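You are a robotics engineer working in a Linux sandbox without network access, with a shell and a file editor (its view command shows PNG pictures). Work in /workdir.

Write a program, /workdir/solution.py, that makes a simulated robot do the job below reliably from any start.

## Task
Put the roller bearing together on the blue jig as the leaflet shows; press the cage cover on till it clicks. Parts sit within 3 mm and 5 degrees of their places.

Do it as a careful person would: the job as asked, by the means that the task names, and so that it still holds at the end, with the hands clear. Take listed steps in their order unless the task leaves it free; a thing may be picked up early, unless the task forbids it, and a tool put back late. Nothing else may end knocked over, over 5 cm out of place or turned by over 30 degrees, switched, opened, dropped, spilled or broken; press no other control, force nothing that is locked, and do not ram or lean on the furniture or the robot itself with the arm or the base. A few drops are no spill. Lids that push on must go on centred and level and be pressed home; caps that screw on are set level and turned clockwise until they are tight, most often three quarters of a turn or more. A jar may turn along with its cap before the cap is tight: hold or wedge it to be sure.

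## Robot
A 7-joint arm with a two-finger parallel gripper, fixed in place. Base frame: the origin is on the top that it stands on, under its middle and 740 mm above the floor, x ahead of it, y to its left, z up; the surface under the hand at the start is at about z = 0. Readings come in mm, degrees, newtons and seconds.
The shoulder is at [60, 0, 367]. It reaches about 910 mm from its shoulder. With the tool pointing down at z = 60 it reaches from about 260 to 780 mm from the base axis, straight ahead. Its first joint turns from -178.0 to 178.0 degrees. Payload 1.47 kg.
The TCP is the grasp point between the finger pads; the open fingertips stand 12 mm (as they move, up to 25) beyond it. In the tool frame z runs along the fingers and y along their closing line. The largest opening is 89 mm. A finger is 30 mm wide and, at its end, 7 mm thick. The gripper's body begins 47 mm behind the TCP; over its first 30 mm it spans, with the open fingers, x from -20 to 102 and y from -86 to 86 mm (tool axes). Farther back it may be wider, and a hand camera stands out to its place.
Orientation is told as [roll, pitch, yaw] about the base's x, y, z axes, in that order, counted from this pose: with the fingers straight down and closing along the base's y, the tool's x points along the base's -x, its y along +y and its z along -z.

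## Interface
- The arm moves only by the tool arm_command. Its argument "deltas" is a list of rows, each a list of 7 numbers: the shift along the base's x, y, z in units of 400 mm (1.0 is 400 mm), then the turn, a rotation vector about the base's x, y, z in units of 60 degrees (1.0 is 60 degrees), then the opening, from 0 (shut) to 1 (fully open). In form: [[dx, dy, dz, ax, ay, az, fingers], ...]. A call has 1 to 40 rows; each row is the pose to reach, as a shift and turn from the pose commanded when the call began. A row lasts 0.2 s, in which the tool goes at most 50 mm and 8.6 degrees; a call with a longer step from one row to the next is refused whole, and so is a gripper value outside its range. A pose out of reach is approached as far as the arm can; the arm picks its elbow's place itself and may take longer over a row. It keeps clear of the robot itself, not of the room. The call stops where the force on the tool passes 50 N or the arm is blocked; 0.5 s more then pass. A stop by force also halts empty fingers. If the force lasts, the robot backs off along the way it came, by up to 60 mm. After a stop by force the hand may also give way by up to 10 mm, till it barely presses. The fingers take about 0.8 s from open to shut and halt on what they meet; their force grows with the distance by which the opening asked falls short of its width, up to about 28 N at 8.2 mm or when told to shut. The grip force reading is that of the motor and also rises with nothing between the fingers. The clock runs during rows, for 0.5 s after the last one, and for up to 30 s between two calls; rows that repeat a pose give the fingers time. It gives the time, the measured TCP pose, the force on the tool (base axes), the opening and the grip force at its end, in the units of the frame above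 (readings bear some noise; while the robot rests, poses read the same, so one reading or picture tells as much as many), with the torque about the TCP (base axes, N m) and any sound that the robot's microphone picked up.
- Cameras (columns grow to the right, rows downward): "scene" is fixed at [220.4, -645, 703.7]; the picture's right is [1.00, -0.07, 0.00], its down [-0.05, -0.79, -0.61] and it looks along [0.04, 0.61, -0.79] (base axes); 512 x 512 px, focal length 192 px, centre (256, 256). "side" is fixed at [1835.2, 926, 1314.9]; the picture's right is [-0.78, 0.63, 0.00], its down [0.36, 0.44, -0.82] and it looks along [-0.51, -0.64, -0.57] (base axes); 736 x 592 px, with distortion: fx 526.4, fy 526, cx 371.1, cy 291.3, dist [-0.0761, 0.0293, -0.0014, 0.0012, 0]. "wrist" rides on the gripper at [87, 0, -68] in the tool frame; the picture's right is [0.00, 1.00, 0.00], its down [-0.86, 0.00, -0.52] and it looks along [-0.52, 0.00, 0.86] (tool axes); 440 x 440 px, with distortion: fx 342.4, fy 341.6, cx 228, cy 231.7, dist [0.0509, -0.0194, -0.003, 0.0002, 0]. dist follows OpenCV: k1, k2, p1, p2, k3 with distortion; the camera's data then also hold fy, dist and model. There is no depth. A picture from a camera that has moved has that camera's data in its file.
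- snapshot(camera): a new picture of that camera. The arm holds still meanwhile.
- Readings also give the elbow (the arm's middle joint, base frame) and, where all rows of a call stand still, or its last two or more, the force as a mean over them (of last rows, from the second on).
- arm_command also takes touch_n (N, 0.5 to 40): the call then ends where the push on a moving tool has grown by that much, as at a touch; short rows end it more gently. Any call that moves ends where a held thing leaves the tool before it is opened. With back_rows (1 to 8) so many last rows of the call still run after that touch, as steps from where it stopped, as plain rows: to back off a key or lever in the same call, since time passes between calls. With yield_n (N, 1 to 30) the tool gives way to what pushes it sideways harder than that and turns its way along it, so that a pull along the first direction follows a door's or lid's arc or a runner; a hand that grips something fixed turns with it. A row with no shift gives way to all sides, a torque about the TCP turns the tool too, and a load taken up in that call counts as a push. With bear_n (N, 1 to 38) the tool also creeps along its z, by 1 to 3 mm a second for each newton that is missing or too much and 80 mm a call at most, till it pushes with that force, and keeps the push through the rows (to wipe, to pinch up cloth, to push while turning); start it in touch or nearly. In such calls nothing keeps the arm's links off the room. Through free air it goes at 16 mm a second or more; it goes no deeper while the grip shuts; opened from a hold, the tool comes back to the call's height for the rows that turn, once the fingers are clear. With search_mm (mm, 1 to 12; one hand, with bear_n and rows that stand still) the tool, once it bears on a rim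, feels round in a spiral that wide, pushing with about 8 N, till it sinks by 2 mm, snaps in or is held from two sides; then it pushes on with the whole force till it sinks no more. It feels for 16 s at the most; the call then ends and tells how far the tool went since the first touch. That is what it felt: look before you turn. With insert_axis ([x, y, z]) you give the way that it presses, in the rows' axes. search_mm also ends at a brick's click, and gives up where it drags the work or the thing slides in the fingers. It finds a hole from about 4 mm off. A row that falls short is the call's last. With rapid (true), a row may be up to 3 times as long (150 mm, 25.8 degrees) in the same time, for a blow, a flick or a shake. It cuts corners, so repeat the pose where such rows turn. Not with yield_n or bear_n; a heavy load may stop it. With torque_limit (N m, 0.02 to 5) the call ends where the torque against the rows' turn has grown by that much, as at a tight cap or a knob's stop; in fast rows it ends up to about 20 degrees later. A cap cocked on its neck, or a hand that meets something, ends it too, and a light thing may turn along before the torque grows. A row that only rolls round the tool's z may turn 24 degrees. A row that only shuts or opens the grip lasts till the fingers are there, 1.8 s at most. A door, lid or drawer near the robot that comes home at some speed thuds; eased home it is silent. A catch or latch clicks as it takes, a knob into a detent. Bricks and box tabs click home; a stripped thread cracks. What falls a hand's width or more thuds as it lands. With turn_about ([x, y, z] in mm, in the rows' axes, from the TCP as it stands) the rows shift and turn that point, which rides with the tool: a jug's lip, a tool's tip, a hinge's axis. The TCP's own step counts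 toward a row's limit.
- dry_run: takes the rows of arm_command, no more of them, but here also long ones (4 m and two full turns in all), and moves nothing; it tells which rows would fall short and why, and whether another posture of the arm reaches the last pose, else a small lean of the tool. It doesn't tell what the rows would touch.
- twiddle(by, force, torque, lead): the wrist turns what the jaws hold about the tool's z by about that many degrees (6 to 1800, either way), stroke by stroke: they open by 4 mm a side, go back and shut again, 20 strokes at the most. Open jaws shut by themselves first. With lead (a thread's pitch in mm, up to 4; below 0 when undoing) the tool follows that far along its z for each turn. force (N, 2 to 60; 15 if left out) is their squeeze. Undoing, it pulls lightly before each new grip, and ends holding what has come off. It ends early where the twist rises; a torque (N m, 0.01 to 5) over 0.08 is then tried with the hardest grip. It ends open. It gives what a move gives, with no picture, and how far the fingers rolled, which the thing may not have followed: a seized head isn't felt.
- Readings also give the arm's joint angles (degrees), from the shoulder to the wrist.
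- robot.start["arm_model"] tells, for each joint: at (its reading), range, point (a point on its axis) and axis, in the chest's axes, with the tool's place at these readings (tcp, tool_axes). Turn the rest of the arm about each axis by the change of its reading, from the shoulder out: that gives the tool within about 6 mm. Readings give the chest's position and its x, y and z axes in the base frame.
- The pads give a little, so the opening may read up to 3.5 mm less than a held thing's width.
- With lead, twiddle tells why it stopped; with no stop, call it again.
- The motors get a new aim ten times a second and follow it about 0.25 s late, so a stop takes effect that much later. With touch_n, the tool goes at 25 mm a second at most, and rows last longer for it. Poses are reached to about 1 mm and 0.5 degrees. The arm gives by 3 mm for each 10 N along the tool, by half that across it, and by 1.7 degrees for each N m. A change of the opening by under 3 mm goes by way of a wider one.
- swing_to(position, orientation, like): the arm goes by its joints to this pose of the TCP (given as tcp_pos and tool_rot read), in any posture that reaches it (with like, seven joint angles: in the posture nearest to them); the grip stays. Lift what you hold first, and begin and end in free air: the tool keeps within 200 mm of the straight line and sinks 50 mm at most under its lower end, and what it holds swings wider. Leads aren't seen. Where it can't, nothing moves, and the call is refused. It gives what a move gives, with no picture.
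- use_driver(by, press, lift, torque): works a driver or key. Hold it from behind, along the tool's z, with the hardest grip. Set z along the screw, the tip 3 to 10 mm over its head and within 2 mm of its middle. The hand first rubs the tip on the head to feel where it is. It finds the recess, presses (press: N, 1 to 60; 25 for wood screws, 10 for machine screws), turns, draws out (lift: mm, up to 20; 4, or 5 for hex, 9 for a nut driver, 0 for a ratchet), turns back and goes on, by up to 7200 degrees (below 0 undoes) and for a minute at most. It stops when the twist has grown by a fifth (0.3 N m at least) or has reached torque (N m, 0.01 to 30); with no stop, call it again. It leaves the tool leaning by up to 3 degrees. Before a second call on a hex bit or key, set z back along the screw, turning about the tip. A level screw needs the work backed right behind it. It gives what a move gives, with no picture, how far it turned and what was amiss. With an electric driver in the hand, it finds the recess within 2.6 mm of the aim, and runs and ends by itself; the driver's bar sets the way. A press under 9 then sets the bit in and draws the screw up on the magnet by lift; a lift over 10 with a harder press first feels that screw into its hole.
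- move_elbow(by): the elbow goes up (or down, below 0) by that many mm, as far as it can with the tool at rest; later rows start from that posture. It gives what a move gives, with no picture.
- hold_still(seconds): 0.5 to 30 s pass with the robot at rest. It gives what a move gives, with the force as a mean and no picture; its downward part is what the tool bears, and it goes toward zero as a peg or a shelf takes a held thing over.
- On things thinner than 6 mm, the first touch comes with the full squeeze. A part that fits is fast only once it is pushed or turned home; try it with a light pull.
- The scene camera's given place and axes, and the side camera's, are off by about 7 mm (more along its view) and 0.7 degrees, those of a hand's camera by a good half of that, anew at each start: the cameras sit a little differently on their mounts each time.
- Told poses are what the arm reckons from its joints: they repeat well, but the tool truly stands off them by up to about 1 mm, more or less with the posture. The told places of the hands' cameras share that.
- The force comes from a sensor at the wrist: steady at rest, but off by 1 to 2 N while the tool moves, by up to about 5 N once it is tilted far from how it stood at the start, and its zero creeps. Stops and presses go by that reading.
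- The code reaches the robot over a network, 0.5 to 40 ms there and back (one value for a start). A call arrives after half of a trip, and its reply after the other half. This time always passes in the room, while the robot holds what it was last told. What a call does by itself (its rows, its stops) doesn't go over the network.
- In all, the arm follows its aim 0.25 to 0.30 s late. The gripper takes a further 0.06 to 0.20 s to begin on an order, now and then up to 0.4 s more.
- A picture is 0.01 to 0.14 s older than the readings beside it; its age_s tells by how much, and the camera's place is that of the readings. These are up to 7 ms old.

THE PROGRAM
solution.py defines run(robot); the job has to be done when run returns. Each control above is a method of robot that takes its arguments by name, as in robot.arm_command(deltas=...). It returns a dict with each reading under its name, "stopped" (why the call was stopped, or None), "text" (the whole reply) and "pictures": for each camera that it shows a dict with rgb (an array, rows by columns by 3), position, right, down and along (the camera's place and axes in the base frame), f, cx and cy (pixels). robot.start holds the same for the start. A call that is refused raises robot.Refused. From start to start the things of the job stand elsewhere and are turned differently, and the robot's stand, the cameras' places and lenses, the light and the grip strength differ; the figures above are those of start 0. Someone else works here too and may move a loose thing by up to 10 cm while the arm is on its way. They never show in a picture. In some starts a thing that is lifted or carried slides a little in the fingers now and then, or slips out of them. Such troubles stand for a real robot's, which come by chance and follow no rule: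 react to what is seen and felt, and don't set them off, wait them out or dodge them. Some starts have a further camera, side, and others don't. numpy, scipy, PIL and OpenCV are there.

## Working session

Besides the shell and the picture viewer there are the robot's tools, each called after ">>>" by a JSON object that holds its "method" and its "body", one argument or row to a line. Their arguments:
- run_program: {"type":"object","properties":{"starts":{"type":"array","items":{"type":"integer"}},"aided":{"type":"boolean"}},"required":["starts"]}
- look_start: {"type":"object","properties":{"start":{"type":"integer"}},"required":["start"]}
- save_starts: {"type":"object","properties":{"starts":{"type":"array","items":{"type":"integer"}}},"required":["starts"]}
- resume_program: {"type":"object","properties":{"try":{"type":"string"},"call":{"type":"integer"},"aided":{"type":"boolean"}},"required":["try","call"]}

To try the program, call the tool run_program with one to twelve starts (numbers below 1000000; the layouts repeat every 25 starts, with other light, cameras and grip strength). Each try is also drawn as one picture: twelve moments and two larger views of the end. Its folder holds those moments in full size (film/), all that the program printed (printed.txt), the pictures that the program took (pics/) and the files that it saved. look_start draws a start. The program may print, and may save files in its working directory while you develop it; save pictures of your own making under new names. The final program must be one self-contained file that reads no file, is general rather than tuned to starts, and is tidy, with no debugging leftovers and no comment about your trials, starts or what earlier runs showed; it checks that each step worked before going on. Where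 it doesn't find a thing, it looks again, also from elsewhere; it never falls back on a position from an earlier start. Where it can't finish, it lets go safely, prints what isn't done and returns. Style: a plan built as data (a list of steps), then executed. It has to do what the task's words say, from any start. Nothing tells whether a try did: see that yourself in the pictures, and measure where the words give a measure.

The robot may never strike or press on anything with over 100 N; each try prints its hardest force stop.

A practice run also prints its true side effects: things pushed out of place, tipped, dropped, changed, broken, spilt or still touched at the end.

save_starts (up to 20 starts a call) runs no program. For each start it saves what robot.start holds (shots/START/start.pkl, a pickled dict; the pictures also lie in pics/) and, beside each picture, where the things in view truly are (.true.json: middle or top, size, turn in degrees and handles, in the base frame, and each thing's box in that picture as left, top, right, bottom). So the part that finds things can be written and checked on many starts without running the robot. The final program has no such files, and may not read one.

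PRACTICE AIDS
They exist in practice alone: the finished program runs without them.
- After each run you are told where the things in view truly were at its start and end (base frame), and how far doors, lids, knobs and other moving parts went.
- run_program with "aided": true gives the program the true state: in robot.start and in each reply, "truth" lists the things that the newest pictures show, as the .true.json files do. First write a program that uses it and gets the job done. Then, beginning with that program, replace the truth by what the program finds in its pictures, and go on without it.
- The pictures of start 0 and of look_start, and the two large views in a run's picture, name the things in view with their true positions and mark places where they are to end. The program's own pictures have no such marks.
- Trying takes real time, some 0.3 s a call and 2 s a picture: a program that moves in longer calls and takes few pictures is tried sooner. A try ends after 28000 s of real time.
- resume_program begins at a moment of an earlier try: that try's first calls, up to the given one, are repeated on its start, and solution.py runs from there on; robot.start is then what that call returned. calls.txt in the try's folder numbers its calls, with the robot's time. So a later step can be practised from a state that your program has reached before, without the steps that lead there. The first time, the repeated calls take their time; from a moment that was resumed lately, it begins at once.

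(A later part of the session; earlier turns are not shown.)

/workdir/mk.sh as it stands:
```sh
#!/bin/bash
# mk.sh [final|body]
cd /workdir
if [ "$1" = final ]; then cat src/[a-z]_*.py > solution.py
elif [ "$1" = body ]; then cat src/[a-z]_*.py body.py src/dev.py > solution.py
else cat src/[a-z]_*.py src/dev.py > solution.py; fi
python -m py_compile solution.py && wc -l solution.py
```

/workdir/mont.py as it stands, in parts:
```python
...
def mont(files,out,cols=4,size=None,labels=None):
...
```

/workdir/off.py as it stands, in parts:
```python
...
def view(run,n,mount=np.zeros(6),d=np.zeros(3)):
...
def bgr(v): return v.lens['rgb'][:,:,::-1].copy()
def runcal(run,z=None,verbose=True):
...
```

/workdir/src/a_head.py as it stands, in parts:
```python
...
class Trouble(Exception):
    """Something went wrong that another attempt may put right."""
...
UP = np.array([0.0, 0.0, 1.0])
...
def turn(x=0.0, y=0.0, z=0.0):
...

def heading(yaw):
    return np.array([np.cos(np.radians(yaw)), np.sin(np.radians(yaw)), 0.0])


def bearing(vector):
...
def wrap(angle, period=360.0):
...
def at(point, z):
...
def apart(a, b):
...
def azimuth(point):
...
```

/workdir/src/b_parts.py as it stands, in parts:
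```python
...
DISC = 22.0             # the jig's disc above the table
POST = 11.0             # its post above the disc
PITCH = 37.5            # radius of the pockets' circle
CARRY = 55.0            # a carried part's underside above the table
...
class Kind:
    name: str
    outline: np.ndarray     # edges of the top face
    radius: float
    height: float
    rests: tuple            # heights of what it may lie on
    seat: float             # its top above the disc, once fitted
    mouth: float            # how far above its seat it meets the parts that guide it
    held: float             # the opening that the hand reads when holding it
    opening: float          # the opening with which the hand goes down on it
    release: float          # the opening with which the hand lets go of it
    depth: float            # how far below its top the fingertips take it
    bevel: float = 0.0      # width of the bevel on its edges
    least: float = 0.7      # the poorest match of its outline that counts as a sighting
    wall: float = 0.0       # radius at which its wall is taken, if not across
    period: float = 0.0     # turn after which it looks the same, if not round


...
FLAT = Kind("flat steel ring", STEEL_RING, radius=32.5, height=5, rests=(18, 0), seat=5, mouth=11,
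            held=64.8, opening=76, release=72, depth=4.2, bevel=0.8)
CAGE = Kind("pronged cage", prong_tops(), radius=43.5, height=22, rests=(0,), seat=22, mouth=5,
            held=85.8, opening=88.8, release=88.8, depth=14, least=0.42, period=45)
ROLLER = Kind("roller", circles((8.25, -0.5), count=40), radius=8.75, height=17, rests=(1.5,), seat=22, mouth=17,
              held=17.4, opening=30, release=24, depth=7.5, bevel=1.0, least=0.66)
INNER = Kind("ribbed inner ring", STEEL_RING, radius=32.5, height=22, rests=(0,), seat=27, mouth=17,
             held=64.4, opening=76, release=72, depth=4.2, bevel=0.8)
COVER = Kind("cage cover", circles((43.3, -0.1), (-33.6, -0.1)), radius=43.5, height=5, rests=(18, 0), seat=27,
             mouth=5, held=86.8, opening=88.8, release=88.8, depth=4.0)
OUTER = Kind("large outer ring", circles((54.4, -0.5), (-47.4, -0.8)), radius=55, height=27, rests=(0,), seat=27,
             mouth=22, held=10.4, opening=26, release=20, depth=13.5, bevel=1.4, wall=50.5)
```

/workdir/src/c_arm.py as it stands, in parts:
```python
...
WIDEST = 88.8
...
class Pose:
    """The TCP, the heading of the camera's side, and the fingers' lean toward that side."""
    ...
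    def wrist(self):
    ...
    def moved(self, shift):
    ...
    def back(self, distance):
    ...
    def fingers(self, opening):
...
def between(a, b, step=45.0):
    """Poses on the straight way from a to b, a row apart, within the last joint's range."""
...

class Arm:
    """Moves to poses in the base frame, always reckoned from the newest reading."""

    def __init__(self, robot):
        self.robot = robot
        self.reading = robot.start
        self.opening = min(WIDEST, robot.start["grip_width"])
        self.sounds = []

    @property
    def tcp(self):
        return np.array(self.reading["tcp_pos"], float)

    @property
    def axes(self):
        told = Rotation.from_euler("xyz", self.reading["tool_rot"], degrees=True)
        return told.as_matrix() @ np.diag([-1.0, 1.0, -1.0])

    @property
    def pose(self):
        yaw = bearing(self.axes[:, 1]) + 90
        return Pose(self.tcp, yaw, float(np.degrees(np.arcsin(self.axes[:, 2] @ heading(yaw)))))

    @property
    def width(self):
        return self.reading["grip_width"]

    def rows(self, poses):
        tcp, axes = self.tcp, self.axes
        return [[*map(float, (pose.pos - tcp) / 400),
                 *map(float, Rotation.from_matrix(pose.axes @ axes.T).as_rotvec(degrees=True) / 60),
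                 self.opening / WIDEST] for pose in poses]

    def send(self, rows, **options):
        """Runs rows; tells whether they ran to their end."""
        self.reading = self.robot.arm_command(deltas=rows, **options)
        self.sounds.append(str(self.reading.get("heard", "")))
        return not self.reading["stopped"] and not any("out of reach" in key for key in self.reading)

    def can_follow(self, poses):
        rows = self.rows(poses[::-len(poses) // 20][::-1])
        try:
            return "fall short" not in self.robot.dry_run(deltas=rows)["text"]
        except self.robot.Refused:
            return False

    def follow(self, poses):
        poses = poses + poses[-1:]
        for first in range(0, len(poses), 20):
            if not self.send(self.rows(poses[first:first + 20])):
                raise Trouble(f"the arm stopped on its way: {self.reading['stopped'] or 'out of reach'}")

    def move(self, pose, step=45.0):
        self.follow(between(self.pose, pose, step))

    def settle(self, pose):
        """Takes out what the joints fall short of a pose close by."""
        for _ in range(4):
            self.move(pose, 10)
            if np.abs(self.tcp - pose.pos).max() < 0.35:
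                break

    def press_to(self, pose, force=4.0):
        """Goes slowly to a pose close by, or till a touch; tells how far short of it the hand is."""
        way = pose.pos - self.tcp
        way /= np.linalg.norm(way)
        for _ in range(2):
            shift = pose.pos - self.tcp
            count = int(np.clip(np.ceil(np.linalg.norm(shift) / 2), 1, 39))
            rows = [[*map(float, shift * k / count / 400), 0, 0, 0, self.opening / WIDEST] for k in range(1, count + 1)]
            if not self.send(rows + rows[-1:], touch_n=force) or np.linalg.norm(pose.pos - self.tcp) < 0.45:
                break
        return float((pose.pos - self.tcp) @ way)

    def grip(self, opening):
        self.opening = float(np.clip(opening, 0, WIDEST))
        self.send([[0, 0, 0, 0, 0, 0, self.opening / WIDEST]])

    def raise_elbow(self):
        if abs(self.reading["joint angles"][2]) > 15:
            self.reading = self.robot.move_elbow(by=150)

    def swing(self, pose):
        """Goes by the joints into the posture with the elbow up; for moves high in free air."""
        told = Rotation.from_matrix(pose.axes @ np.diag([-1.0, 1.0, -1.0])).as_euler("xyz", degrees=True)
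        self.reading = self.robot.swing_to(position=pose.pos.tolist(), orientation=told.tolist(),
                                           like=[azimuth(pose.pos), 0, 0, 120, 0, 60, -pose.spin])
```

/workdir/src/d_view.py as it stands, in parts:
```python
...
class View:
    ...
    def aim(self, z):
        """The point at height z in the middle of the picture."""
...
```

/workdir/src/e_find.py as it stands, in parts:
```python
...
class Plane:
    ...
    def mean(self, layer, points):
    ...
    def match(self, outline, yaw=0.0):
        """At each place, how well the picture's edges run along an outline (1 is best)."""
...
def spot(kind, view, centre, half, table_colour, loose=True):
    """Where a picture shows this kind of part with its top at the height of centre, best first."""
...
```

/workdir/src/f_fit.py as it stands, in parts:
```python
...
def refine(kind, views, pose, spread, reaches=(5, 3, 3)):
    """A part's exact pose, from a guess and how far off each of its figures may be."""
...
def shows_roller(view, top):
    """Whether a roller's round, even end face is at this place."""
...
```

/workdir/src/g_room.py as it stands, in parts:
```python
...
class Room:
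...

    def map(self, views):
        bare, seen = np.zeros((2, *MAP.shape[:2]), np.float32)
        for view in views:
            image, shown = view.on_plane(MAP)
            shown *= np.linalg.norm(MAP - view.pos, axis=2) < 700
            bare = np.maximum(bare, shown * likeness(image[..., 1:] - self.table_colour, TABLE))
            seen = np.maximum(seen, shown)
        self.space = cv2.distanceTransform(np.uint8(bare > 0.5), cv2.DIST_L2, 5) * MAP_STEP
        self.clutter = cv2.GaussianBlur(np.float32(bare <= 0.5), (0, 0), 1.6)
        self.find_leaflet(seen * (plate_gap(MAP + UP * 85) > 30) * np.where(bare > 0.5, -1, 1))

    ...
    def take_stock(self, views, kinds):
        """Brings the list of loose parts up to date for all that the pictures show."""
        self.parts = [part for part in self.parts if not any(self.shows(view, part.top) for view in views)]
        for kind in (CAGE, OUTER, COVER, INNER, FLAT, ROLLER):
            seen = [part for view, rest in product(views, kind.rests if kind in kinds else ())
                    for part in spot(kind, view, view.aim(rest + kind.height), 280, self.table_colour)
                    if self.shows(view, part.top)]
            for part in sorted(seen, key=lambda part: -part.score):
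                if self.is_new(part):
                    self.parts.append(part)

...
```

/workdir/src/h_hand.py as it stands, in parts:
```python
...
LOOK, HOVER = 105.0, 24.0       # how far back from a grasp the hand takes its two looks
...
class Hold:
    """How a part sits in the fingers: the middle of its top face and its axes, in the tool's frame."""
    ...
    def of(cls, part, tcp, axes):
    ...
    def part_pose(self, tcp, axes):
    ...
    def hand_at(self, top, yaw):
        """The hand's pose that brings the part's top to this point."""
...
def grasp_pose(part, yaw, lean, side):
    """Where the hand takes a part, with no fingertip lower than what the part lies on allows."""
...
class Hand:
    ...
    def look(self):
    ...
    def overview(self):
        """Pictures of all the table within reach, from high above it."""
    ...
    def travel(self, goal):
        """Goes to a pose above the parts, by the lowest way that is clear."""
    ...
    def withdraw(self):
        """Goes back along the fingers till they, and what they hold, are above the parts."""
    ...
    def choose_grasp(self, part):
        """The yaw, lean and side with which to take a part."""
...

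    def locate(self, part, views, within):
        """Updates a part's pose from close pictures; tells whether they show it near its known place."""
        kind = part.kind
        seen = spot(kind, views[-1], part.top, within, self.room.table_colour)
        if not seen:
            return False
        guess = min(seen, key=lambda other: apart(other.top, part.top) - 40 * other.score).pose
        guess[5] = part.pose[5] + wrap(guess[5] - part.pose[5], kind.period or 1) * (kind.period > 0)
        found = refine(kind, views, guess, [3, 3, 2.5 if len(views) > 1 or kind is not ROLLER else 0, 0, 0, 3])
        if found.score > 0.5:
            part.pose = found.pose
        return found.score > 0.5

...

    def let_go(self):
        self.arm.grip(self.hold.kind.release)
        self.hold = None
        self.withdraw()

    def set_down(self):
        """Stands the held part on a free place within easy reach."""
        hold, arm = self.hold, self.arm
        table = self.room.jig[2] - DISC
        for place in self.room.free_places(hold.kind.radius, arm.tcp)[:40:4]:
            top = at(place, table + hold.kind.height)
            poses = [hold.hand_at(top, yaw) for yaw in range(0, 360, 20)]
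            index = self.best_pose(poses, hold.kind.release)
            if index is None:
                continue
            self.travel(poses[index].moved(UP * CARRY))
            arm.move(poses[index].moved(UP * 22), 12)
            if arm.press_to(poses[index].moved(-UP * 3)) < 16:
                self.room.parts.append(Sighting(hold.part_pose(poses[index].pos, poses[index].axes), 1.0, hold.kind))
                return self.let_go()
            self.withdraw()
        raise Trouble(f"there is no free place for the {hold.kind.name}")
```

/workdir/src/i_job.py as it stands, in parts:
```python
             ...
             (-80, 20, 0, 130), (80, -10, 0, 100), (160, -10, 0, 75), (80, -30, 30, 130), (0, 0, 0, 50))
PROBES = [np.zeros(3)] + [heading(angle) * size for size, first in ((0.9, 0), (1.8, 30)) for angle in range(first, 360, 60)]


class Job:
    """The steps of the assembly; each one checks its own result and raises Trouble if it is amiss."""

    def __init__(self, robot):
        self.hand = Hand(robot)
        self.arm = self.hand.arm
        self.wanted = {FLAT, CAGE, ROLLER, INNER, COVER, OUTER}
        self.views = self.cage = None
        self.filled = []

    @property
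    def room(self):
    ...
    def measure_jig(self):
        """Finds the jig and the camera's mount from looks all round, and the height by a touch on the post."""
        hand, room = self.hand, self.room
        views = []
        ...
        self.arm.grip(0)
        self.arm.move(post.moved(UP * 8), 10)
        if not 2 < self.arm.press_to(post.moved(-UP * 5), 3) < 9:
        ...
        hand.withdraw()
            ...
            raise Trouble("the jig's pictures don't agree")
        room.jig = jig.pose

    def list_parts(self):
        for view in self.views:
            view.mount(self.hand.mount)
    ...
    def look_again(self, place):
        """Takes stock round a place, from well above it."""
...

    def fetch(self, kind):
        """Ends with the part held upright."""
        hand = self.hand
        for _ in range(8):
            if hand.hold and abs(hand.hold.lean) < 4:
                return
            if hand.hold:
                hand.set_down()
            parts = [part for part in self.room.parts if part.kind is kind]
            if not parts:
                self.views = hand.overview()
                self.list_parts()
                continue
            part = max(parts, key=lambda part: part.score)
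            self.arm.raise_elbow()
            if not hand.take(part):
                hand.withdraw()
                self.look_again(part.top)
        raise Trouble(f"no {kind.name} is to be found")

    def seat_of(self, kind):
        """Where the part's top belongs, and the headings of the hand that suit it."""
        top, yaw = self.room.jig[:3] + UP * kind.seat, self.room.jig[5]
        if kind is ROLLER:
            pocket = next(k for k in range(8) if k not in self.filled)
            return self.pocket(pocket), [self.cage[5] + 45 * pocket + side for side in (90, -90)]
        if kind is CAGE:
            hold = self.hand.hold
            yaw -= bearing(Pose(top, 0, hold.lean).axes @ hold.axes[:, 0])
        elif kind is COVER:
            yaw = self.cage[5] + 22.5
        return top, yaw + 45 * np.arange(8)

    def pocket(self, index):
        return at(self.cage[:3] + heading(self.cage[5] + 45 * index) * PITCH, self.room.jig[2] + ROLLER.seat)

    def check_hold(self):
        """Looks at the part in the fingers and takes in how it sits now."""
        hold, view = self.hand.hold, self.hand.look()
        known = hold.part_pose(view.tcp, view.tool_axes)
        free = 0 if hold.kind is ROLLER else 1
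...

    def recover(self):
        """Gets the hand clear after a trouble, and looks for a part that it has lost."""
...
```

```bash
cd /workdir; cp -r src src_v1; python - <<'E'
import re
s=open('src/c_arm.py').read()
i=s.index('class Arm:')
s=s[:i]+'''class Arm:
    """Moves to poses in the base frame. Rows count from the pose last commanded, which is kept as the aim."""

    def __init__(self, robot):
        self.robot = robot
        self.reading = robot.start
        self.aim, self.aim_axes = self.tcp, self.axes
        self.opening = min(WIDEST, robot.start["grip_width"])
        self.sounds = []

    @property
    def tcp(self):
        return np.array(self.reading["tcp_pos"], float)

    @property
    def axes(self):
        told = Rotation.from_euler("xyz", self.reading["tool_rot"], degrees=True)
        return told.as_matrix() @ np.diag([-1.0, 1.0, -1.0])

    @property
    def pose(self):
        yaw = bearing(self.aim_axes[:, 1]) + 90
        return Pose(self.aim, yaw, float(np.degrees(np.arcsin(self.aim_axes[:, 2] @ heading(yaw)))))

    @property
    def width(self):
        return self.reading["grip_width"]

    def rows(self, poses):
        return [[*map(float, (pose.pos - self.aim) / 400), *map(float, turn_between(self.aim_axes, pose.axes) / 60),
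                 self.opening / WIDEST] for pose in poses]

    def send(self, rows, **options):
        """Runs rows; tells whether they ran to their end."""
        self.reading = self.robot.arm_command(deltas=rows, **options)
        self.sounds.append(str(self.reading.get("heard", "")))
        return not self.reading["stopped"] and not any("out of reach" in key for key in self.reading)

    def trust_reading(self, share=1.0):
        """Draws the aim toward the reading, so that errors in keeping it don't add up."""
        self.aim = self.aim + share * (self.tcp - self.aim)
        self.aim_axes = turn(*share * turn_between(self.aim_axes, self.axes)) @ self.aim_axes

    def can_follow(self, poses):
        rows = self.rows(poses[::-len(poses) // 20][::-1])
        try:
            return "fall short" not in self.robot.dry_run(deltas=rows)["text"]
        except self.robot.Refused:
            return False

    def follow(self, poses):
        poses = poses + poses[-1:]
        for first in range(0, len(poses), 20):
            part = poses[first:first + 20]
            if not self.send(self.rows(part)):
                self.trust_reading()
                raise Trouble(f"the arm stopped on its way: {self.reading['stopped'] or 'out of reach'}")
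            self.aim, self.aim_axes = part[-1].pos, part[-1].axes

    def move(self, pose, step=45.0):
        self.follow(between(self.pose, pose, step))

    def approach(self, pose):
        """Comes exactly to a pose close by. The joints ignore tiny steps, so each try has a short run-up."""
        for _ in range(3):
            self.follow(between(self.pose, pose.back(6), 12) + [pose.back(3), pose])
            miss = np.abs(self.tcp - pose.pos).max()
            self.trust_reading(0.4 if miss < 1 else 0.9)
            if miss < 0.45:
                break

    def press_to(self, pose, force=4.0):
        """Goes slowly to a pose close by, or till a touch; tells how far short of it the hand is."""
        length = np.linalg.norm(pose.pos - self.aim)
        way = (pose.pos - self.aim) / length
        poses = between(self.pose, pose, length / max(1, length // 2.3) + 1e-6)
        done = self.send(self.rows(poses + poses[-1:]), touch_n=force)
        short = float((pose.pos - self.tcp) @ way)
        self.aim, self.aim_axes = pose.pos - way * (0 if done else short), pose.axes
        return short

    def grip(self, opening):
        self.opening = float(np.clip(opening, 0, WIDEST))
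        self.send([[0, 0, 0, 0, 0, 0, self.opening / WIDEST]])

    def raise_elbow(self):
        if abs(self.reading["joint angles"][2]) > 15:
            self.reading = self.robot.move_elbow(by=150)

    def swing(self, pose):
        """Goes by the joints into the posture with the elbow up; for moves high in free air."""
        told = Rotation.from_matrix(pose.axes @ np.diag([-1.0, 1.0, -1.0])).as_euler("xyz", degrees=True)
        self.reading = self.robot.swing_to(position=pose.pos.tolist(), orientation=told.tolist(),
                                           like=[azimuth(pose.pos), 0, 0, 120, 0, 60, -pose.spin])
        self.aim, self.aim_axes = pose.pos, pose.axes
        if np.linalg.norm(self.tcp - self.aim) > 2:
            self.trust_reading()
'''
open('src/c_arm.py','w').write(s)
s=open('src/a_head.py').read()
s=s.replace('''def heading(yaw):''','''def turn_between(axes, other):
    return Rotation.from_matrix(other @ axes.T).as_rotvec(degrees=True)


def heading(yaw):''').rstrip('\n')+'\n'
open('src/a_head.py','w').write(s)
E
cat > t12.py <<'E'
from off import *
import re
# ring edge study: radial gradient profiles per sector in in-hand pictures
run='015_start0'
d,J,m,tc=runcal(run,verbose=False)
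print(J)
L=[l for l in open(f'runs/{run}/printed.txt') if l.strip()]
last=None
for l in L:
    mm=re.match(r'\s+#\d+ snap (\d+)',l)
    if mm: last=int(mm.group(1))
    if l.startswith('   hold') or l.startswith('   seated'): print(last,l.strip()[:40],end=' | ')
E
python t12.py
```

```text
[502.06 133.79  22.4    0.     0.   -45.07]
34 hold flat steel ring [ 0.5   0.47 -0.73] | 35 seated flat steel ring [-0.66  0.02  0.3 | 38 hold pronged cage [-0.59  0.4   0.07] [- | 39 seated pronged cage [ 0.46  0.23 -0.96 - | 42 hold roller [-1.25  0.37  0.01] [0. 0.]  | 43 seated pronged cage [-0.02 -0.75 -1.03 - | 46 hold roller [ 0.52  0.33 -0.  ] [0. 0.]  | 47 seated pronged cage [-0.39 -1.86 -0.51 - | 50 hold roller [0.23 0.36 0.  ] [0. 0.] 0.0 | 51 seated pronged cage [-0.53 -0.81 -2.17   | 54 hold roller [-1.37  0.39  0.  ] [0. 0.]  | 55 hold roller [-1.64  0.14  0.01] [0. 0.]  | 58 hold roller [0.4  0.37 0.  ] [0. 0.] 0.0 | 59 seated pronged cage [-0.26 -1.41 -1.04 - | 62 hold roller [-0.41  0.48  0.  ] [0. 0.]  | 63 seated pronged cage [-1.13 -1.56 -1.49 - | 68 hold roller [1.14 0.33 0.  ] [0. 0.] 0.0 | 69 seated pronged cage [-0.63 -2.3  -1.7  - | 74 hold roller [0.04 0.38 0.  ] [0. 0.] 0.0 | 75 seated pronged cage [-1.12 -1.17 -2.65   | 80 hold roller [ 0.73  0.33 -0.  ] [0. 0.]  | 81 seated pronged cage [-2.04 -1.28 -0.88 - | 84 hold ribbed inner ring [ 1.27  0.46 -1.9 | 87 hold ribbed inner ring [ 1.55  0.55 -1.9 | 90 hold ribbed inner ring [ 1.25  0.32 -0.5 | 91 seated ribbed inner ring [1.47 0.1  2.93 | 96 hold cage cover [ 0.72  0.64 -0.35] [-0. | 97 seated cage cover [-0.67 -0.62 -1.54 -0. | 
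```

```bash
cd /workdir; cat > t12.py <<'E'
from off import *
run='015_start0'
d,J,m,tc=runcal(run,verbose=False)
ims=[]
def tr(v,name):
    return [t for t in v.s['truth'] if t['name']==name]
for n,k in ((34,FLAT),(84,INNER),(91,INNER),(42,ROLLER),(58,ROLLER),(96,COVER)):
    v=view(run,n,m,d)
    print(n,v.tcp,[ (t['name'],t['centre']) for t in v.s['truth'] if apart(t['centre'],J)<60][:3])
    im=cv2.resize(bgr(v),None,fx=1.5,fy=1.5,interpolation=cv2.INTER_CUBIC); ims.append(im[100:600,80:580])
mont(ims,'v/a.png',3)
E
python t12.py
```

```text
34 [502.82 133.78  76.97] [('flat steel ring', [502.0, 134.0, 58.0])]
84 [501.56 133.62  93.45] [('flat steel ring', [502.0, 134.0, 25.0]), ('pronged cage', [501.0, 133.0, 33.0]), ('ribbed inner ring', [502.0, 134.0, 68.0])]
91 [477.2  133.74 157.2 ] [('flat steel ring', [502.0, 134.0, 25.0]), ('pronged cage', [502.0, 133.0, 33.0]), ('ribbed inner ring', [503.0, 134.0, 38.0])]
42 [527.98 106.61  91.09] [('flat steel ring', [502.0, 134.0, 25.0]), ('pronged cage', [503.0, 134.0, 33.0]), ('bearing roller', [528.0, 106.0, 64.0])]
58 [502.61 170.73  91.34] [('flat steel ring', [502.0, 134.0, 25.0]), ('pronged cage', [502.0, 133.0, 33.0]), ('bearing roller', [527.0, 161.0, 36.0])]
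96 [503.11 133.11  69.48] [('flat steel ring', [502.0, 134.0, 25.0]), ('pronged cage', [502.0, 133.0, 33.0]), ('ribbed inner ring', [503.0, 134.0, 38.0])]
```

View /workdir/v/a.png

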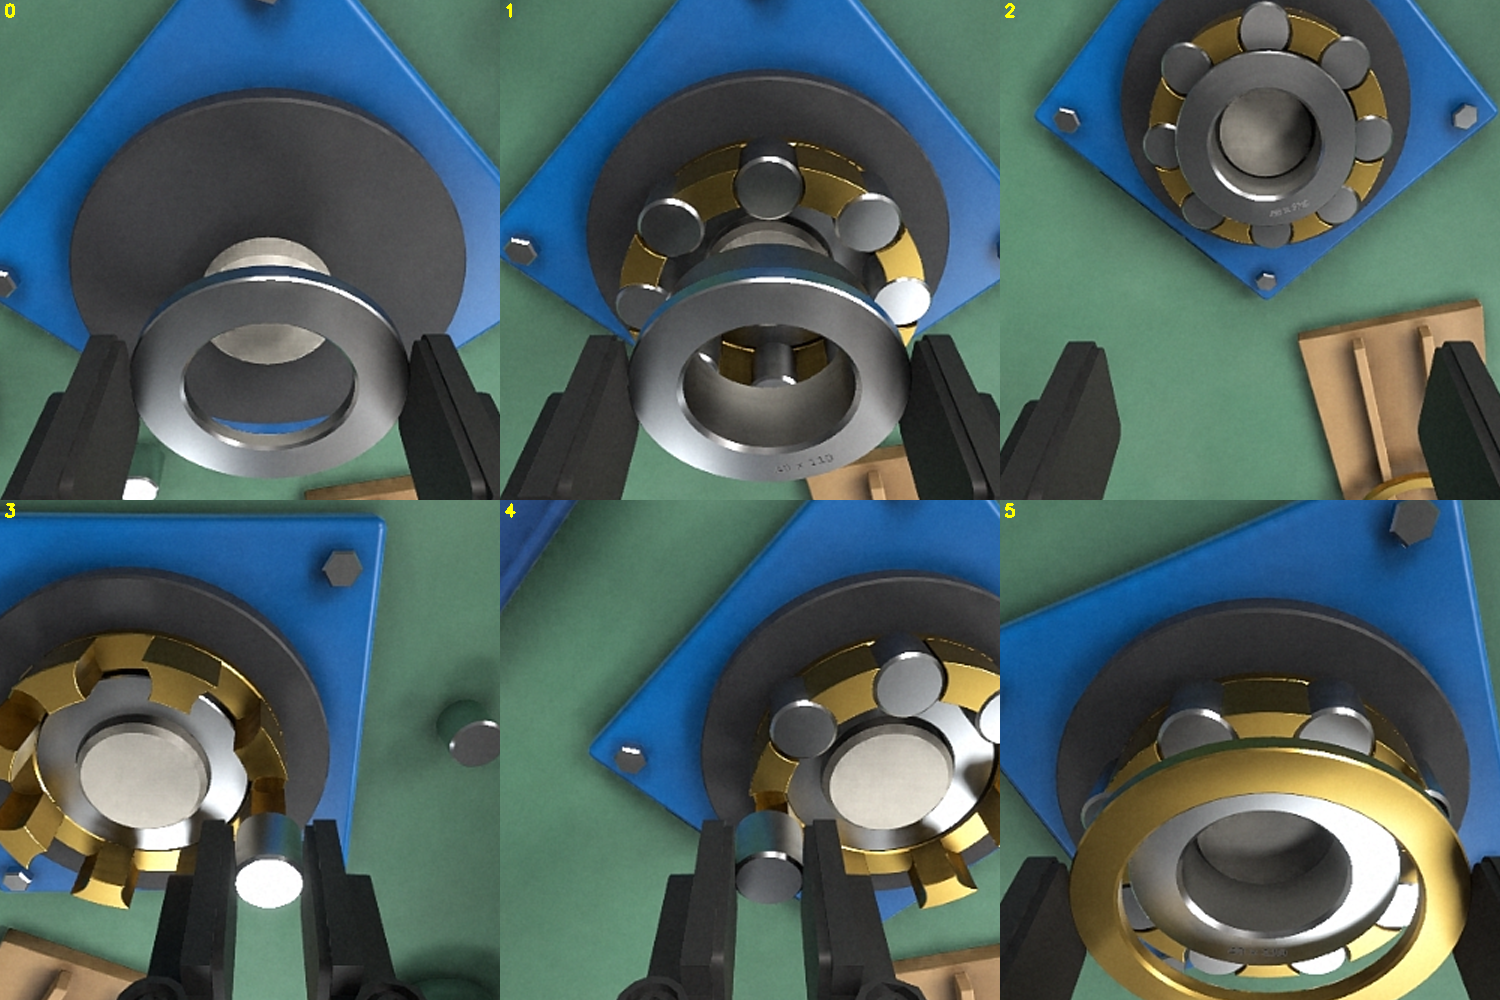

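```bash
cd /workdir; python - <<'E'
s=open('src/h_hand.py').read()
a=s.index('    def locate(self'); b=s.index('    def let_go(self')
s=s[:a]+'''    def locate(self, part, view):
        """Finds a part again near its known place, in a picture from above it; tells whether it is there."""
        kind = part.kind
        seen = spot(kind, view, part.top, 25, self.room.table_colour)
        if not seen:
            return False
        guess = min(seen, key=lambda other: apart(other.top, part.top) - 40 * other.score).pose
        guess[5] = part.pose[5] + wrap(guess[5] - part.pose[5], kind.period or 1) * (kind.period > 0)
        found = refine(kind, [view], guess, [3, 3, 0, 0, 0, 3])
        if found.score > 0.5:
            part.pose = found.pose
        return found.score > 0.5

    def pin_down(self, part, far, near):
        """Fixes a part's pose: two looks tell what it lies on, and with that the nearer tells where."""
        kind = part.kind
        both = refine(kind, [far, near], part.pose, [3, 3, 3, 0, 0, 3], (8, 4, 3))
        tops = self.room.table + kind.height + np.array(kind.rests)
        z = tops[np.abs(tops + kind.bevel - both.top[2]).argmin()]
        ray = both.top - near.pos
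        guess = np.r_[near.pos + ray * (z - near.pos[2]) / ray[2], both.pose[3:]]
        found = refine(kind, [near], guess, [1, 1, 0, 0, 0, 2], (3, 3))
        print("   pin", kind.name, (found.pose - both.pose)[:3].round(2), round(z, 1), round(both.score, 2), round(found.score, 2))
        if found.score > 0.5:
            part.pose = found.pose
        return found.score > 0.5

    def take(self, part):
        """Looks at a part, grasps it and lifts it; tells whether it was there."""
        arm, kind = self.arm, part.kind
        arm.grip(kind.opening)
        for _ in range(3):
            known, (yaw, lean, side) = part.pose.copy(), self.choose_grasp(part)
            self.travel(grasp_pose(part, yaw, lean, side).back(LOOK))
            far = self.look()
            if not self.locate(part, far):
                return False
            if apart(known, part.top) < 8:
                break
        yaw += part.pose[5] - known[5]
        arm.move(grasp_pose(part, yaw, lean, side).back(HOVER + kind.depth / 2), 25)
        if not self.pin_down(part, far, self.look()):
            return False
        grasp = grasp_pose(part, yaw, lean, side)
        arm.approach(grasp.back(kind.depth + 3))
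        if arm.press_to(grasp) > 0.4 * kind.depth:
            raise Trouble(f"a finger met something on its way round the {kind.name}")
        arm.grip(0)
        if abs(arm.width - kind.held) > 2.5:
            raise Trouble(f"the fingers didn't close on the {kind.name}")
        self.room.parts.remove(part)
        self.hold = Hold.of(part, arm.tcp, arm.axes)
        self.hold.offset[1] = -side * kind.wall
        self.withdraw()
        return True

'''+s[b:]
s=s.replace('''        table = self.room.jig[2] - DISC
''','').replace('top = at(place, table + hold.kind.height)','top = at(place, self.room.table + hold.kind.height)')
open('src/h_hand.py','w').write(s)

s=open('src/g_room.py').read()
s=s.replace('''    def map(self, views):''','''    @property
    def table(self):
        return self.jig[2] - DISC

    def map(self, views):''')
s=s.replace('''            seen = [part for view, rest in product(views, kind.rests if kind in kinds else ())
''','''            rests = kind.rests if np.ptp(kind.rests) > 6 else [np.mean(kind.rests)]
            seen = [part for view, rest in product(views, rests if kind in kinds else ())
''')
open('src/g_room.py','w').write(s)

s=open('src/b_parts.py').read()
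s=s.replace('rests=(1.5,)','rests=(0, 4)')
open('src/b_parts.py','w').write(s)

s=open('src/i_job.py').read()
s=s.replace(s[s.index('PROBES ='):s.index('\n\n\nclass Job')],'''# Shifts along the tool's x and y for a part that doesn't go in where it is aimed.
PROBES = ((0, 0), (0, 0), (1.1, 0), (-1.1, 0), (0, 1.1), (0, -1.1), (2.2, 0), (-2.2, 0))''')
a=s.index('    def fetch(self'); b=s.index('    def recover(self')
s=s[:a]+'''    def fetch(self, kind):
        """Ends with the part held upright."""
        hand, searched = self.hand, False
        for _ in range(8):
            if hand.hold and abs(hand.hold.lean) < 4:
                return
            if hand.hold:
                hand.set_down()
            parts = [part for part in self.room.parts if part.kind is kind]
            if parts:
                part = max(parts, key=lambda part: part.score)
                self.arm.raise_elbow()
                if not hand.take(part):
                    hand.withdraw()
                    self.look_again(part.top)
            elif not searched:
                self.views, searched = hand.overview(), True
                self.list_parts()
        raise Trouble(f"no {kind.name} is to be found")

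    def place_of(self, kind, cage):
        """Where the part's top belongs if the cage has this pose."""
        if kind is ROLLER:
            return self.pocket(cage, next(k for k in range(8) if k not in self.filled))
        return at(self.room.jig if kind in (FLAT, CAGE) else cage, self.room.jig[2] + kind.seat)

    def pocket(self, cage, index):
        return at(cage[:3] + heading(cage[5] + 45 * index) * PITCH, self.room.jig[2] + ROLLER.seat)

    def yaw_for(self, kind):
        """The hand's heading for fitting a part, with the least twist of the wrist."""
        top, yaws = self.place_of(kind, self.cage), self.room.jig[5] + 45 * np.arange(8)
        if kind is ROLLER:
            yaws = bearing(top - self.cage[:3]) + np.array([90, -90])
        elif kind is CAGE:
            yaws -= bearing(Pose(top, 0, self.hand.hold.lean).axes @ self.hand.hold.axes[:, 0])
        elif kind is COVER:
            yaws += 22.5
        return min(yaws, key=lambda yaw: abs(wrap(yaw - azimuth(top))))

    def feel_height(self):
        """Touches the post with the held roller, to learn how deep it sits in the fingers."""
        hand, arm = self.hand, self.arm
        post = hand.hold.hand_at(self.room.jig[:3] + UP * (POST + ROLLER.height), self.yaw_for(ROLLER))
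        hand.travel(post.moved(UP * (CARRY - DISC - POST + 1)))
        arm.move(post.moved(UP * 9), 12)
        arm.press_to(post.moved(-UP * 5), 3)
        lower = arm.tcp[2] - post.pos[2]
        print("   felt", round(lower, 2))
        hand.hold.offset[2] += lower
        hand.withdraw()
        return -3.5 < lower < 4.5

    def check_hold(self, view):
        """Takes in how the part sits in the fingers; tells whether it is fit to go in like that."""
        hold = self.hand.hold
        known = hold.part_pose(view.tcp, view.tool_axes)
        if hold.kind is not ROLLER:
            free = refine(hold.kind, [view], known, [3, 3, 3, 4, 4, 3], (8, 4, 3))
            change = free.pose - known
            print("   free", hold.kind.name, (change[:3] @ view.tool_axes).round(2), (np.r_[change[3:5], 0] @ view.tool_axes).round(1)[:2], round(change[5], 1), round(free.score, 2))
            if abs(change[2]) > 2.5 or np.hypot(*free.pose[3:5]) > 3:
                self.hand.hold = Hold.of(free, view.tcp, view.tool_axes)
                return False
        found = refine(hold.kind, [view], known, [2, 2, 0, 0, 0, 2], (7, 4, 3))
        change = found.pose - known
        print("   hold", hold.kind.name, (change[:3] @ view.tool_axes).round(2), round(change[5], 1), round(found.score, 2))
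        if found.score > 0.45:
            self.hand.hold = Hold.of(found, view.tcp, view.tool_axes)
        return found.score > 0.45

    def find_cage(self, view):
        found = refine(CAGE, [view], self.cage, [1.5, 1.5, 0, 0, 0, 2], (6, 3, 2))
        print("   cage", (found.pose - self.room.jig)[[0, 1, 5]].round(2), round(found.score, 2))
        if found.score > 0.55:
            self.cage = found.pose

    def insert(self, kind):
        """Lowers the held part into the cage as it stands, and on the way down draws it to the jig's middle."""
        hand, arm, jig = self.hand, self.arm, self.room.jig
        steady = kind is not ROLLER or self.feel_height()
        for probe in PROBES:
            hand.travel(hand.hold.hand_at(at(self.place_of(kind, self.cage), CARRY + kind.height + 1), self.yaw_for(kind)))
            view = hand.look()
            if not (steady and self.check_hold(view)):
                break
            if kind is ROLLER:
                self.find_cage(view)
            home = hand.hold.hand_at(self.place_of(kind, self.cage), self.yaw_for(kind))
            home = home.moved(home.axes[:, :2] @ probe)
            arm.approach(home.moved(UP * (kind.mouth + 3)))
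            if kind.mouth < 10 or arm.press_to(home.moved(UP * (kind.mouth - 5)), 5) < 2:
                if kind in (ROLLER, INNER):
                    home = home.moved(self.place_of(kind, jig) - self.place_of(kind, self.cage))
                arm.press_to(home.moved(UP * (kind.drop or -2.5)), 7)
            print("   short", round(arm.tcp[2] - home.pos[2] - kind.drop, 2))
            if arm.tcp[2] - home.pos[2] < kind.drop + 2.2:
                if kind is COVER:
                    arm.press_to(arm.pose.moved(-UP * 5), 10)
                return hand.let_go()
            hand.withdraw()
        hand.set_down()
        raise Trouble(f"the {kind.name} doesn't go in as it is held")

    def look_at_jig(self):
        yaw = azimuth(self.room.jig[:3])
        yaw += np.clip(wrap(self.arm.pose.yaw - yaw), -90, 90)
        self.hand.travel(Pose(self.room.jig[:3] + UP * 135 - heading(yaw) * 40, yaw))
        return self.hand.look()

    def is_seated(self, kind, view):
        seat = self.room.jig + [0, 0, kind.seat, 0, 0, 0]
        found = refine(kind, [view], seat, [2, 2, 0, 0, 0, 3], (7, 4, 2))
        free = refine(kind, [view], seat, [2, 2, 2, 2, 2, 3], (7, 4, 2))
        off = found.pose - seat
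        print("   seated", kind.name, off[[0, 1, 5]].round(2), round(found.score, 2), (free.pose - seat).round(1), round(free.score, 2))
        if kind is CAGE:
            self.cage = found.pose
        return found.score > 0.55 and np.hypot(*off[:2]) < 2.6 and abs(off[5]) < 4

    def fit_ring(self, kind):
        self.fetch(kind)
        self.insert(kind)
        self.room.built = max(self.room.built, kind.seat)
        if not self.is_seated(kind, self.look_at_jig()):
            raise Trouble(f"the {kind.name} isn't in its place")
        if kind is COVER and not any("snap" in sound or "click" in sound for sound in self.arm.sounds):
            raise Trouble("the cover didn't click")
        self.wanted.discard(kind)

    def fit_roller(self, count):
        self.fetch(ROLLER)
        self.insert(ROLLER)
        view = self.look_at_jig()
        self.find_cage(view)
        self.filled = [k for k in range(8) if shows_roller(view, self.pocket(self.cage, k))]
        if len(self.filled) < count:
            raise Trouble("the roller isn't in its pocket")
        if count == 8:
            self.wanted.discard(ROLLER)

'''+s[b:]
s=s.replace('''        room.jig = jig.pose

''','''        room.jig = jig.pose
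        self.cage = jig.pose + [0, 0, CAGE.seat, 0, 0, 0]

''')
s=s.replace("self.arm.move(post.moved(UP * 8), 10)","self.arm.approach(post.moved(UP * 9))")
open('src/i_job.py','w').write(s)
s=open('src/b_parts.py').read()
s=s.replace('''    period: float = 0.0 ''','''    drop: float = 0.0       # how far above its seat the fingers must let it slide on by itself
    period: float = 0.0 ''').replace('wall=50.5)','wall=50.5, drop=14.5)')
open('src/b_parts.py','w').write(s)
E
./mk.sh
```

```text
1203 solution.py
```

>>> {"method": "run_program", "body": {
  "starts": [0,1,17,3,5,6],
  "aided": true
}}

```text
start 0: the program ran to its end; ended at 555 s after 513 calls; force stops 0; side effects: none; picture: runs/017_start0/film.png
truly, at the start (base frame, mm): flat steel ring middle [342.0, 58.0, 21.0], turned -166.0 degrees; pronged cage middle [683.0, 149.0, 11.0], turned 43.0 degrees; ribbed inner ring middle [472.0, -74.0, 11.0], turned -85.0 degrees; large outer ring middle [429.0, -281.0, 14.0], turned -41.0 degrees; bearing roller middle [443.0, 249.0, 9.0], turned 141.0 degrees; bearing roller middle [617.0, 483.0, 9.0], turned 20.0 degrees; bearing roller middle [399.0, 187.0, 9.0], turned 133.0 degrees; bearing roller middle [615.0, 38.0, 9.0], turned -5.0 degrees; bearing roller middle [827.0, 205.0, 9.0], turned 84.0 degrees; bearing roller middle [771.0, 275.0, 9.0], turned -79.0 degrees; bearing roller middle [579.0, 61.0, 9.0], turned 32.0 degrees; bearing roller middle [596.0, 303.0, 13.0], turned 133.0 degrees; cage cover middle [230.0, 30.0, 20.0], turned -166.0 degrees; ring rest middle [279.0, 42.0, 9.0], turned -166.0 degrees; shallow tray middle [649.0, 305.0, 6.0], turned -135.0 degrees
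truly, at the end (base frame, mm): flat steel ring middle [503.0, 134.0, 25.0], turned 179.0 degrees; pronged cage middle [502.0, 133.0, 33.0], turned 0.0 degrees; ribbed inner ring middle [502.0, 134.0, 38.0], turned -69.0 degrees; large outer ring middle [502.0, 133.0, 36.0], turned 5.0 degrees; bearing roller middle [502.0, 170.0, 36.0], turned 111.0 degrees; bearing roller middle [502.0, 96.0, 36.0], turned -25.0 degrees; bearing roller middle [476.0, 159.0, 36.0], turned 132.0 degrees; bearing roller middle [528.0, 160.0, 36.0], turned -80.0 degrees; bearing roller middle [465.0, 133.0, 36.0], turned 145.0 degrees; bearing roller middle [476.0, 107.0, 36.0], turned -140.0 degrees; bearing roller middle [540.0, 134.0, 36.0], turned 167.0 degrees; bearing roller middle [528.0, 107.0, 36.0], turned 148.0 degrees; cage cover middle [502.0, 133.0, 47.0], turned -158.0 degrees; ring rest middle [279.0, 42.0, 9.0], turned -166.0 degrees; shallow tray middle [649.0, 305.0, 6.0], turned -135.0 degrees; leaflet middle [729.0, -124.0, 133.0], turned -136.0 degrees

start 1: the program ran to its end; ended at 702 s after 727 calls; force stops 0; side effects: none; picture: runs/017_start1/film.png
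truly, at the start (base frame, mm): flat steel ring middle [614.0, -258.0, 21.0], turned 1.0 degrees; pronged cage middle [325.0, -104.0, 11.0], turned -83.0 degrees; ribbed inner ring middle [458.0, -386.0, 11.0], turned 164.0 degrees; large outer ring middle [672.0, -107.0, 14.0], turned -66.0 degrees; bearing roller middle [410.0, -123.0, 9.0], turned -40.0 degrees; bearing roller middle [509.0, -126.0, 9.0], turned -179.0 degrees; cage cover middle [729.0, -256.0, 20.0], turned 1.0 degrees; leaflet middle [453.0, 92.0, 133.0], turned -2.0 degrees; ring rest middle [679.0, -257.0, 9.0], turned 1.0 degrees; shallow tray middle [201.0, -259.0, 6.0], turned -3.0 degrees
truly, at the end (base frame, mm): flat steel ring middle [450.0, -241.0, 25.0], turned -30.0 degrees; pronged cage middle [451.0, -241.0, 33.0], turned -134.0 degrees; ribbed inner ring middle [450.0, -240.0, 38.0], turned 165.0 degrees; large outer ring middle [672.0, -107.0, 14.0], turned -66.0 degrees; bearing roller middle [424.0, -268.0, 36.0], turned -145.0 degrees; bearing roller middle [451.0, -279.0, 36.0], turned 32.0 degrees; bearing roller middle [477.0, -215.0, 36.0], turned 136.0 degrees; bearing roller middle [487.0, -241.0, 36.0], turned -159.0 degrees; bearing roller middle [477.0, -267.0, 36.0], turned -68.0 degrees; bearing roller middle [450.0, -204.0, 36.0], turned 87.0 degrees; cage cover middle [729.0, -256.0, 20.0], turned 1.0 degrees; ring rest middle [679.0, -257.0, 9.0], turned 1.0 degrees; leaflet middle [453.0, 92.0, 133.0], turned -2.0 degrees

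start 17: the program ran to its end; ended at 636 s after 600 calls; force stops 0; side effects: none; picture: runs/017_start17/film.png
truly, at the start (base frame, mm): flat steel ring middle [709.0, 256.0, 21.0], turned 12.0 degrees; pronged cage middle [239.0, 2.0, 11.0], turned 150.0 degrees; ribbed inner ring middle [717.0, 61.0, 11.0], turned 159.0 degrees; large outer ring middle [641.0, 472.0, 14.0], turned -50.0 degrees; bearing roller middle [402.0, -66.0, 13.0], turned 141.0 degrees; bearing roller middle [381.0, 231.0, 9.0], turned -137.0 degrees; bearing roller middle [438.0, 126.0, 9.0], turned -154.0 degrees; bearing roller middle [449.0, -9.0, 13.0], turned -78.0 degrees; bearing roller middle [304.0, 111.0, 9.0], turned 90.0 degrees; bearing roller middle [268.0, -84.0, 9.0], turned 127.0 degrees; bearing roller middle [484.0, -51.0, 13.0], turned -10.0 degrees; cage cover middle [822.0, 279.0, 20.0], turned 12.0 degrees; shallow tray middle [451.0, -47.0, 6.0], turned 37.0 degrees; leaflet middle [285.0, 353.0, 133.0], turned 45.0 degrees
truly, at the end (base frame, mm): flat steel ring middle [559.0, 149.0, 25.0], turned -3.0 degrees; pronged cage middle [559.0, 149.0, 33.0], turned -179.0 degrees; ribbed inner ring middle [558.0, 148.0, 38.0], turned 159.0 degrees; large outer ring middle [559.0, 149.0, 36.0], turned -21.0 degrees; bearing roller middle [532.0, 175.0, 36.0], turned -76.0 degrees; bearing roller middle [533.0, 122.0, 36.0], turned -39.0 degrees; bearing roller middle [521.0, 148.0, 36.0], turned -127.0 degrees; cage cover middle [559.0, 149.0, 47.0], turned 29.0 degrees; shallow tray middle [451.0, -47.0, 6.0], turned 37.0 degrees; leaflet middle [285.0, 353.0, 133.0], turned 45.0 degrees

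start 3: the program ran to its end; ended at 520 s after 470 calls; force stops 0; side effects: none; picture: runs/017_start3/film.png
truly, at the start (base frame, mm): flat steel ring middle [563.0, 77.0, 21.0], turned 18.0 degrees; pronged cage middle [225.0, 355.0, 11.0], turned -122.0 degrees; ribbed inner ring middle [502.0, 358.0, 11.0], turned -130.0 degrees; large outer ring middle [699.0, 402.0, 14.0], turned 96.0 degrees; cage cover middle [672.0, 113.0, 20.0], turned 18.0 degrees; ring rest middle [624.0, 98.0, 9.0], turned 18.0 degrees
truly, at the end (base frame, mm): flat steel ring middle [400.0, 210.0, 25.0], turned 48.0 degrees; pronged cage middle [400.0, 209.0, 33.0], turned -44.0 degrees; ribbed inner ring middle [400.0, 209.0, 38.0], turned -100.0 degrees; large outer ring middle [400.0, 209.0, 36.0], turned -173.0 degrees; bearing roller middle [399.0, 246.0, 36.0], turned 80.0 degrees; bearing roller middle [426.0, 236.0, 36.0], turned 104.0 degrees; bearing roller middle [437.0, 210.0, 36.0], turned -85.0 degrees; bearing roller middle [426.0, 183.0, 36.0], turned 31.0 degrees; cage cover middle [400.0, 209.0, 47.0], turned 26.0 degrees; shallow tray middle [163.0, 211.0, 6.0], turned -5.0 degrees; ring rest middle [624.0, 98.0, 9.0], turned 18.0 degrees; leaflet middle [385.0, 544.0, 133.0], turned -1.0 degrees

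start 5: the program ran to its end; ended at 544 s after 493 calls; force stops 0; side effects: none; picture: runs/017_start5/film.png
truly, at the start (base frame, mm): flat steel ring middle [641.0, 300.0, 21.0], turned 11.0 degrees; pronged cage middle [293.0, 234.0, 11.0], turned 113.0 degrees; ribbed inner ring middle [522.0, 379.0, 11.0], turned -113.0 degrees; large outer ring middle [590.0, 549.0, 14.0], turned 77.0 degrees; bearing roller middle [552.0, 128.0, 9.0], turned -77.0 degrees; bearing roller middle [392.0, -114.0, 9.0], turned -122.0 degrees; bearing roller middle [429.0, 83.0, 13.0], turned -140.0 degrees; bearing roller middle [406.0, 379.0, 9.0], turned -92.0 degrees; bearing roller middle [200.0, -62.0, 9.0], turned -145.0 degrees; bearing roller middle [287.0, 108.0, 9.0], turned -94.0 degrees; bearing roller middle [388.0, 264.0, 9.0], turned 143.0 degrees; bearing roller middle [608.0, 159.0, 9.0], turned -59.0 degrees; cage cover middle [753.0, 323.0, 20.0], turned 11.0 degrees; shallow tray middle [354.0, 39.0, 6.0], turned 42.0 degrees
truly, at the end (base frame, mm): flat steel ring middle [488.0, 219.0, 25.0], turned 44.0 degrees; pronged cage middle [487.0, 219.0, 33.0], turned 138.0 degrees; ribbed inner ring middle [487.0, 219.0, 38.0], turned -110.0 degrees; large outer ring middle [488.0, 218.0, 36.0], turned 97.0 degrees; bearing roller middle [489.0, 182.0, 36.0], turned -29.0 degrees; bearing roller middle [460.0, 244.0, 36.0], turned -58.0 degrees; bearing roller middle [515.0, 194.0, 36.0], turned -107.0 degrees; bearing roller middle [450.0, 217.0, 36.0], turned 1.0 degrees; bearing roller middle [524.0, 221.0, 36.0], turned -53.0 degrees; bearing roller middle [512.0, 247.0, 36.0], turned -166.0 degrees; bearing roller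 middle [486.0, 257.0, 36.0], turned 102.0 degrees; bearing roller middle [462.0, 191.0, 36.0], turned -116.0 degrees; cage cover middle [487.0, 219.0, 47.0], turned 21.0 degrees; shallow tray middle [354.0, 39.0, 6.0], turned 42.0 degrees; leaflet middle [255.0, 452.0, 133.0], turned 45.0 degrees; ring rest middle [704.0, 313.0, 9.0], turned 11.0 degrees

start 6: the program ran to its end; ended at 238 s after 209 calls; force stops 0; side effects: none; picture: runs/017_start6/film.png
truly, at the start (base frame, mm): flat steel ring middle [628.0, 228.0, 21.0], turned -4.0 degrees; pronged cage middle [252.0, 364.0, 11.0], turned 0.0 degrees; ribbed inner ring middle [448.0, 436.0, 11.0], turned 91.0 degrees; large outer ring middle [676.0, 377.0, 14.0], turned 20.0 degrees; bearing roller middle [173.0, 395.0, 9.0], turned 94.0 degrees; bearing roller middle [356.0, 146.0, 9.0], turned 140.0 degrees; bearing roller middle [131.0, 389.0, 9.0], turned 135.0 degrees; bearing roller middle [544.0, 150.0, 9.0], turned 156.0 degrees; bearing roller middle [188.0, 254.0, 13.0], turned -15.0 degrees; bearing roller middle [521.0, 374.0, 9.0], turned -84.0 degrees; bearing roller middle [332.0, 364.0, 9.0], turned -27.0 degrees; bearing roller middle [74.0, 261.0, 9.0], turned 39.0 degrees; cage cover middle [742.0, 221.0, 20.0], turned -4.0 degrees; shallow tray middle [225.0, 243.0, 6.0], turned 0.0 degrees
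truly, at the end (base frame, mm): flat steel ring middle [450.0, 260.0, 25.0], turned 30.0 degrees; pronged cage middle [451.0, 260.0, 33.0], turned 0.0 degrees; ribbed inner ring middle [448.0, 436.0, 11.0], turned 91.0 degrees; large outer ring middle [676.0, 377.0, 14.0], turned 20.0 degrees; bearing roller middle [173.0, 395.0, 9.0], turned 94.0 degrees; bearing roller middle [441.0, 169.0, 9.0], turned 25.0 degrees; bearing roller middle [131.0, 389.0, 9.0], turned 135.0 degrees; bearing roller middle [544.0, 150.0, 9.0], turned 156.0 degrees; bearing roller middle [488.0, 260.0, 36.0], turned 15.0 degrees; bearing roller middle [507.0, 384.0, 9.0], turned -90.0 degrees; bearing roller middle [389.0, 429.0, 9.0], turned 52.0 degrees; bearing roller middle [74.0, 261.0, 9.0], turned 39.0 degrees; cage cover middle [742.0, 221.0, 20.0], turned -4.0 degrees; shallow tray middle [225.0, 243.0, 6.0], turned 0.0 degrees; ring rest middle [693.0, 224.0, 9.0], turned -4.0 degrees; leaflet middle [466.0, 599.0, 133.0], turned -2.0 degrees
```

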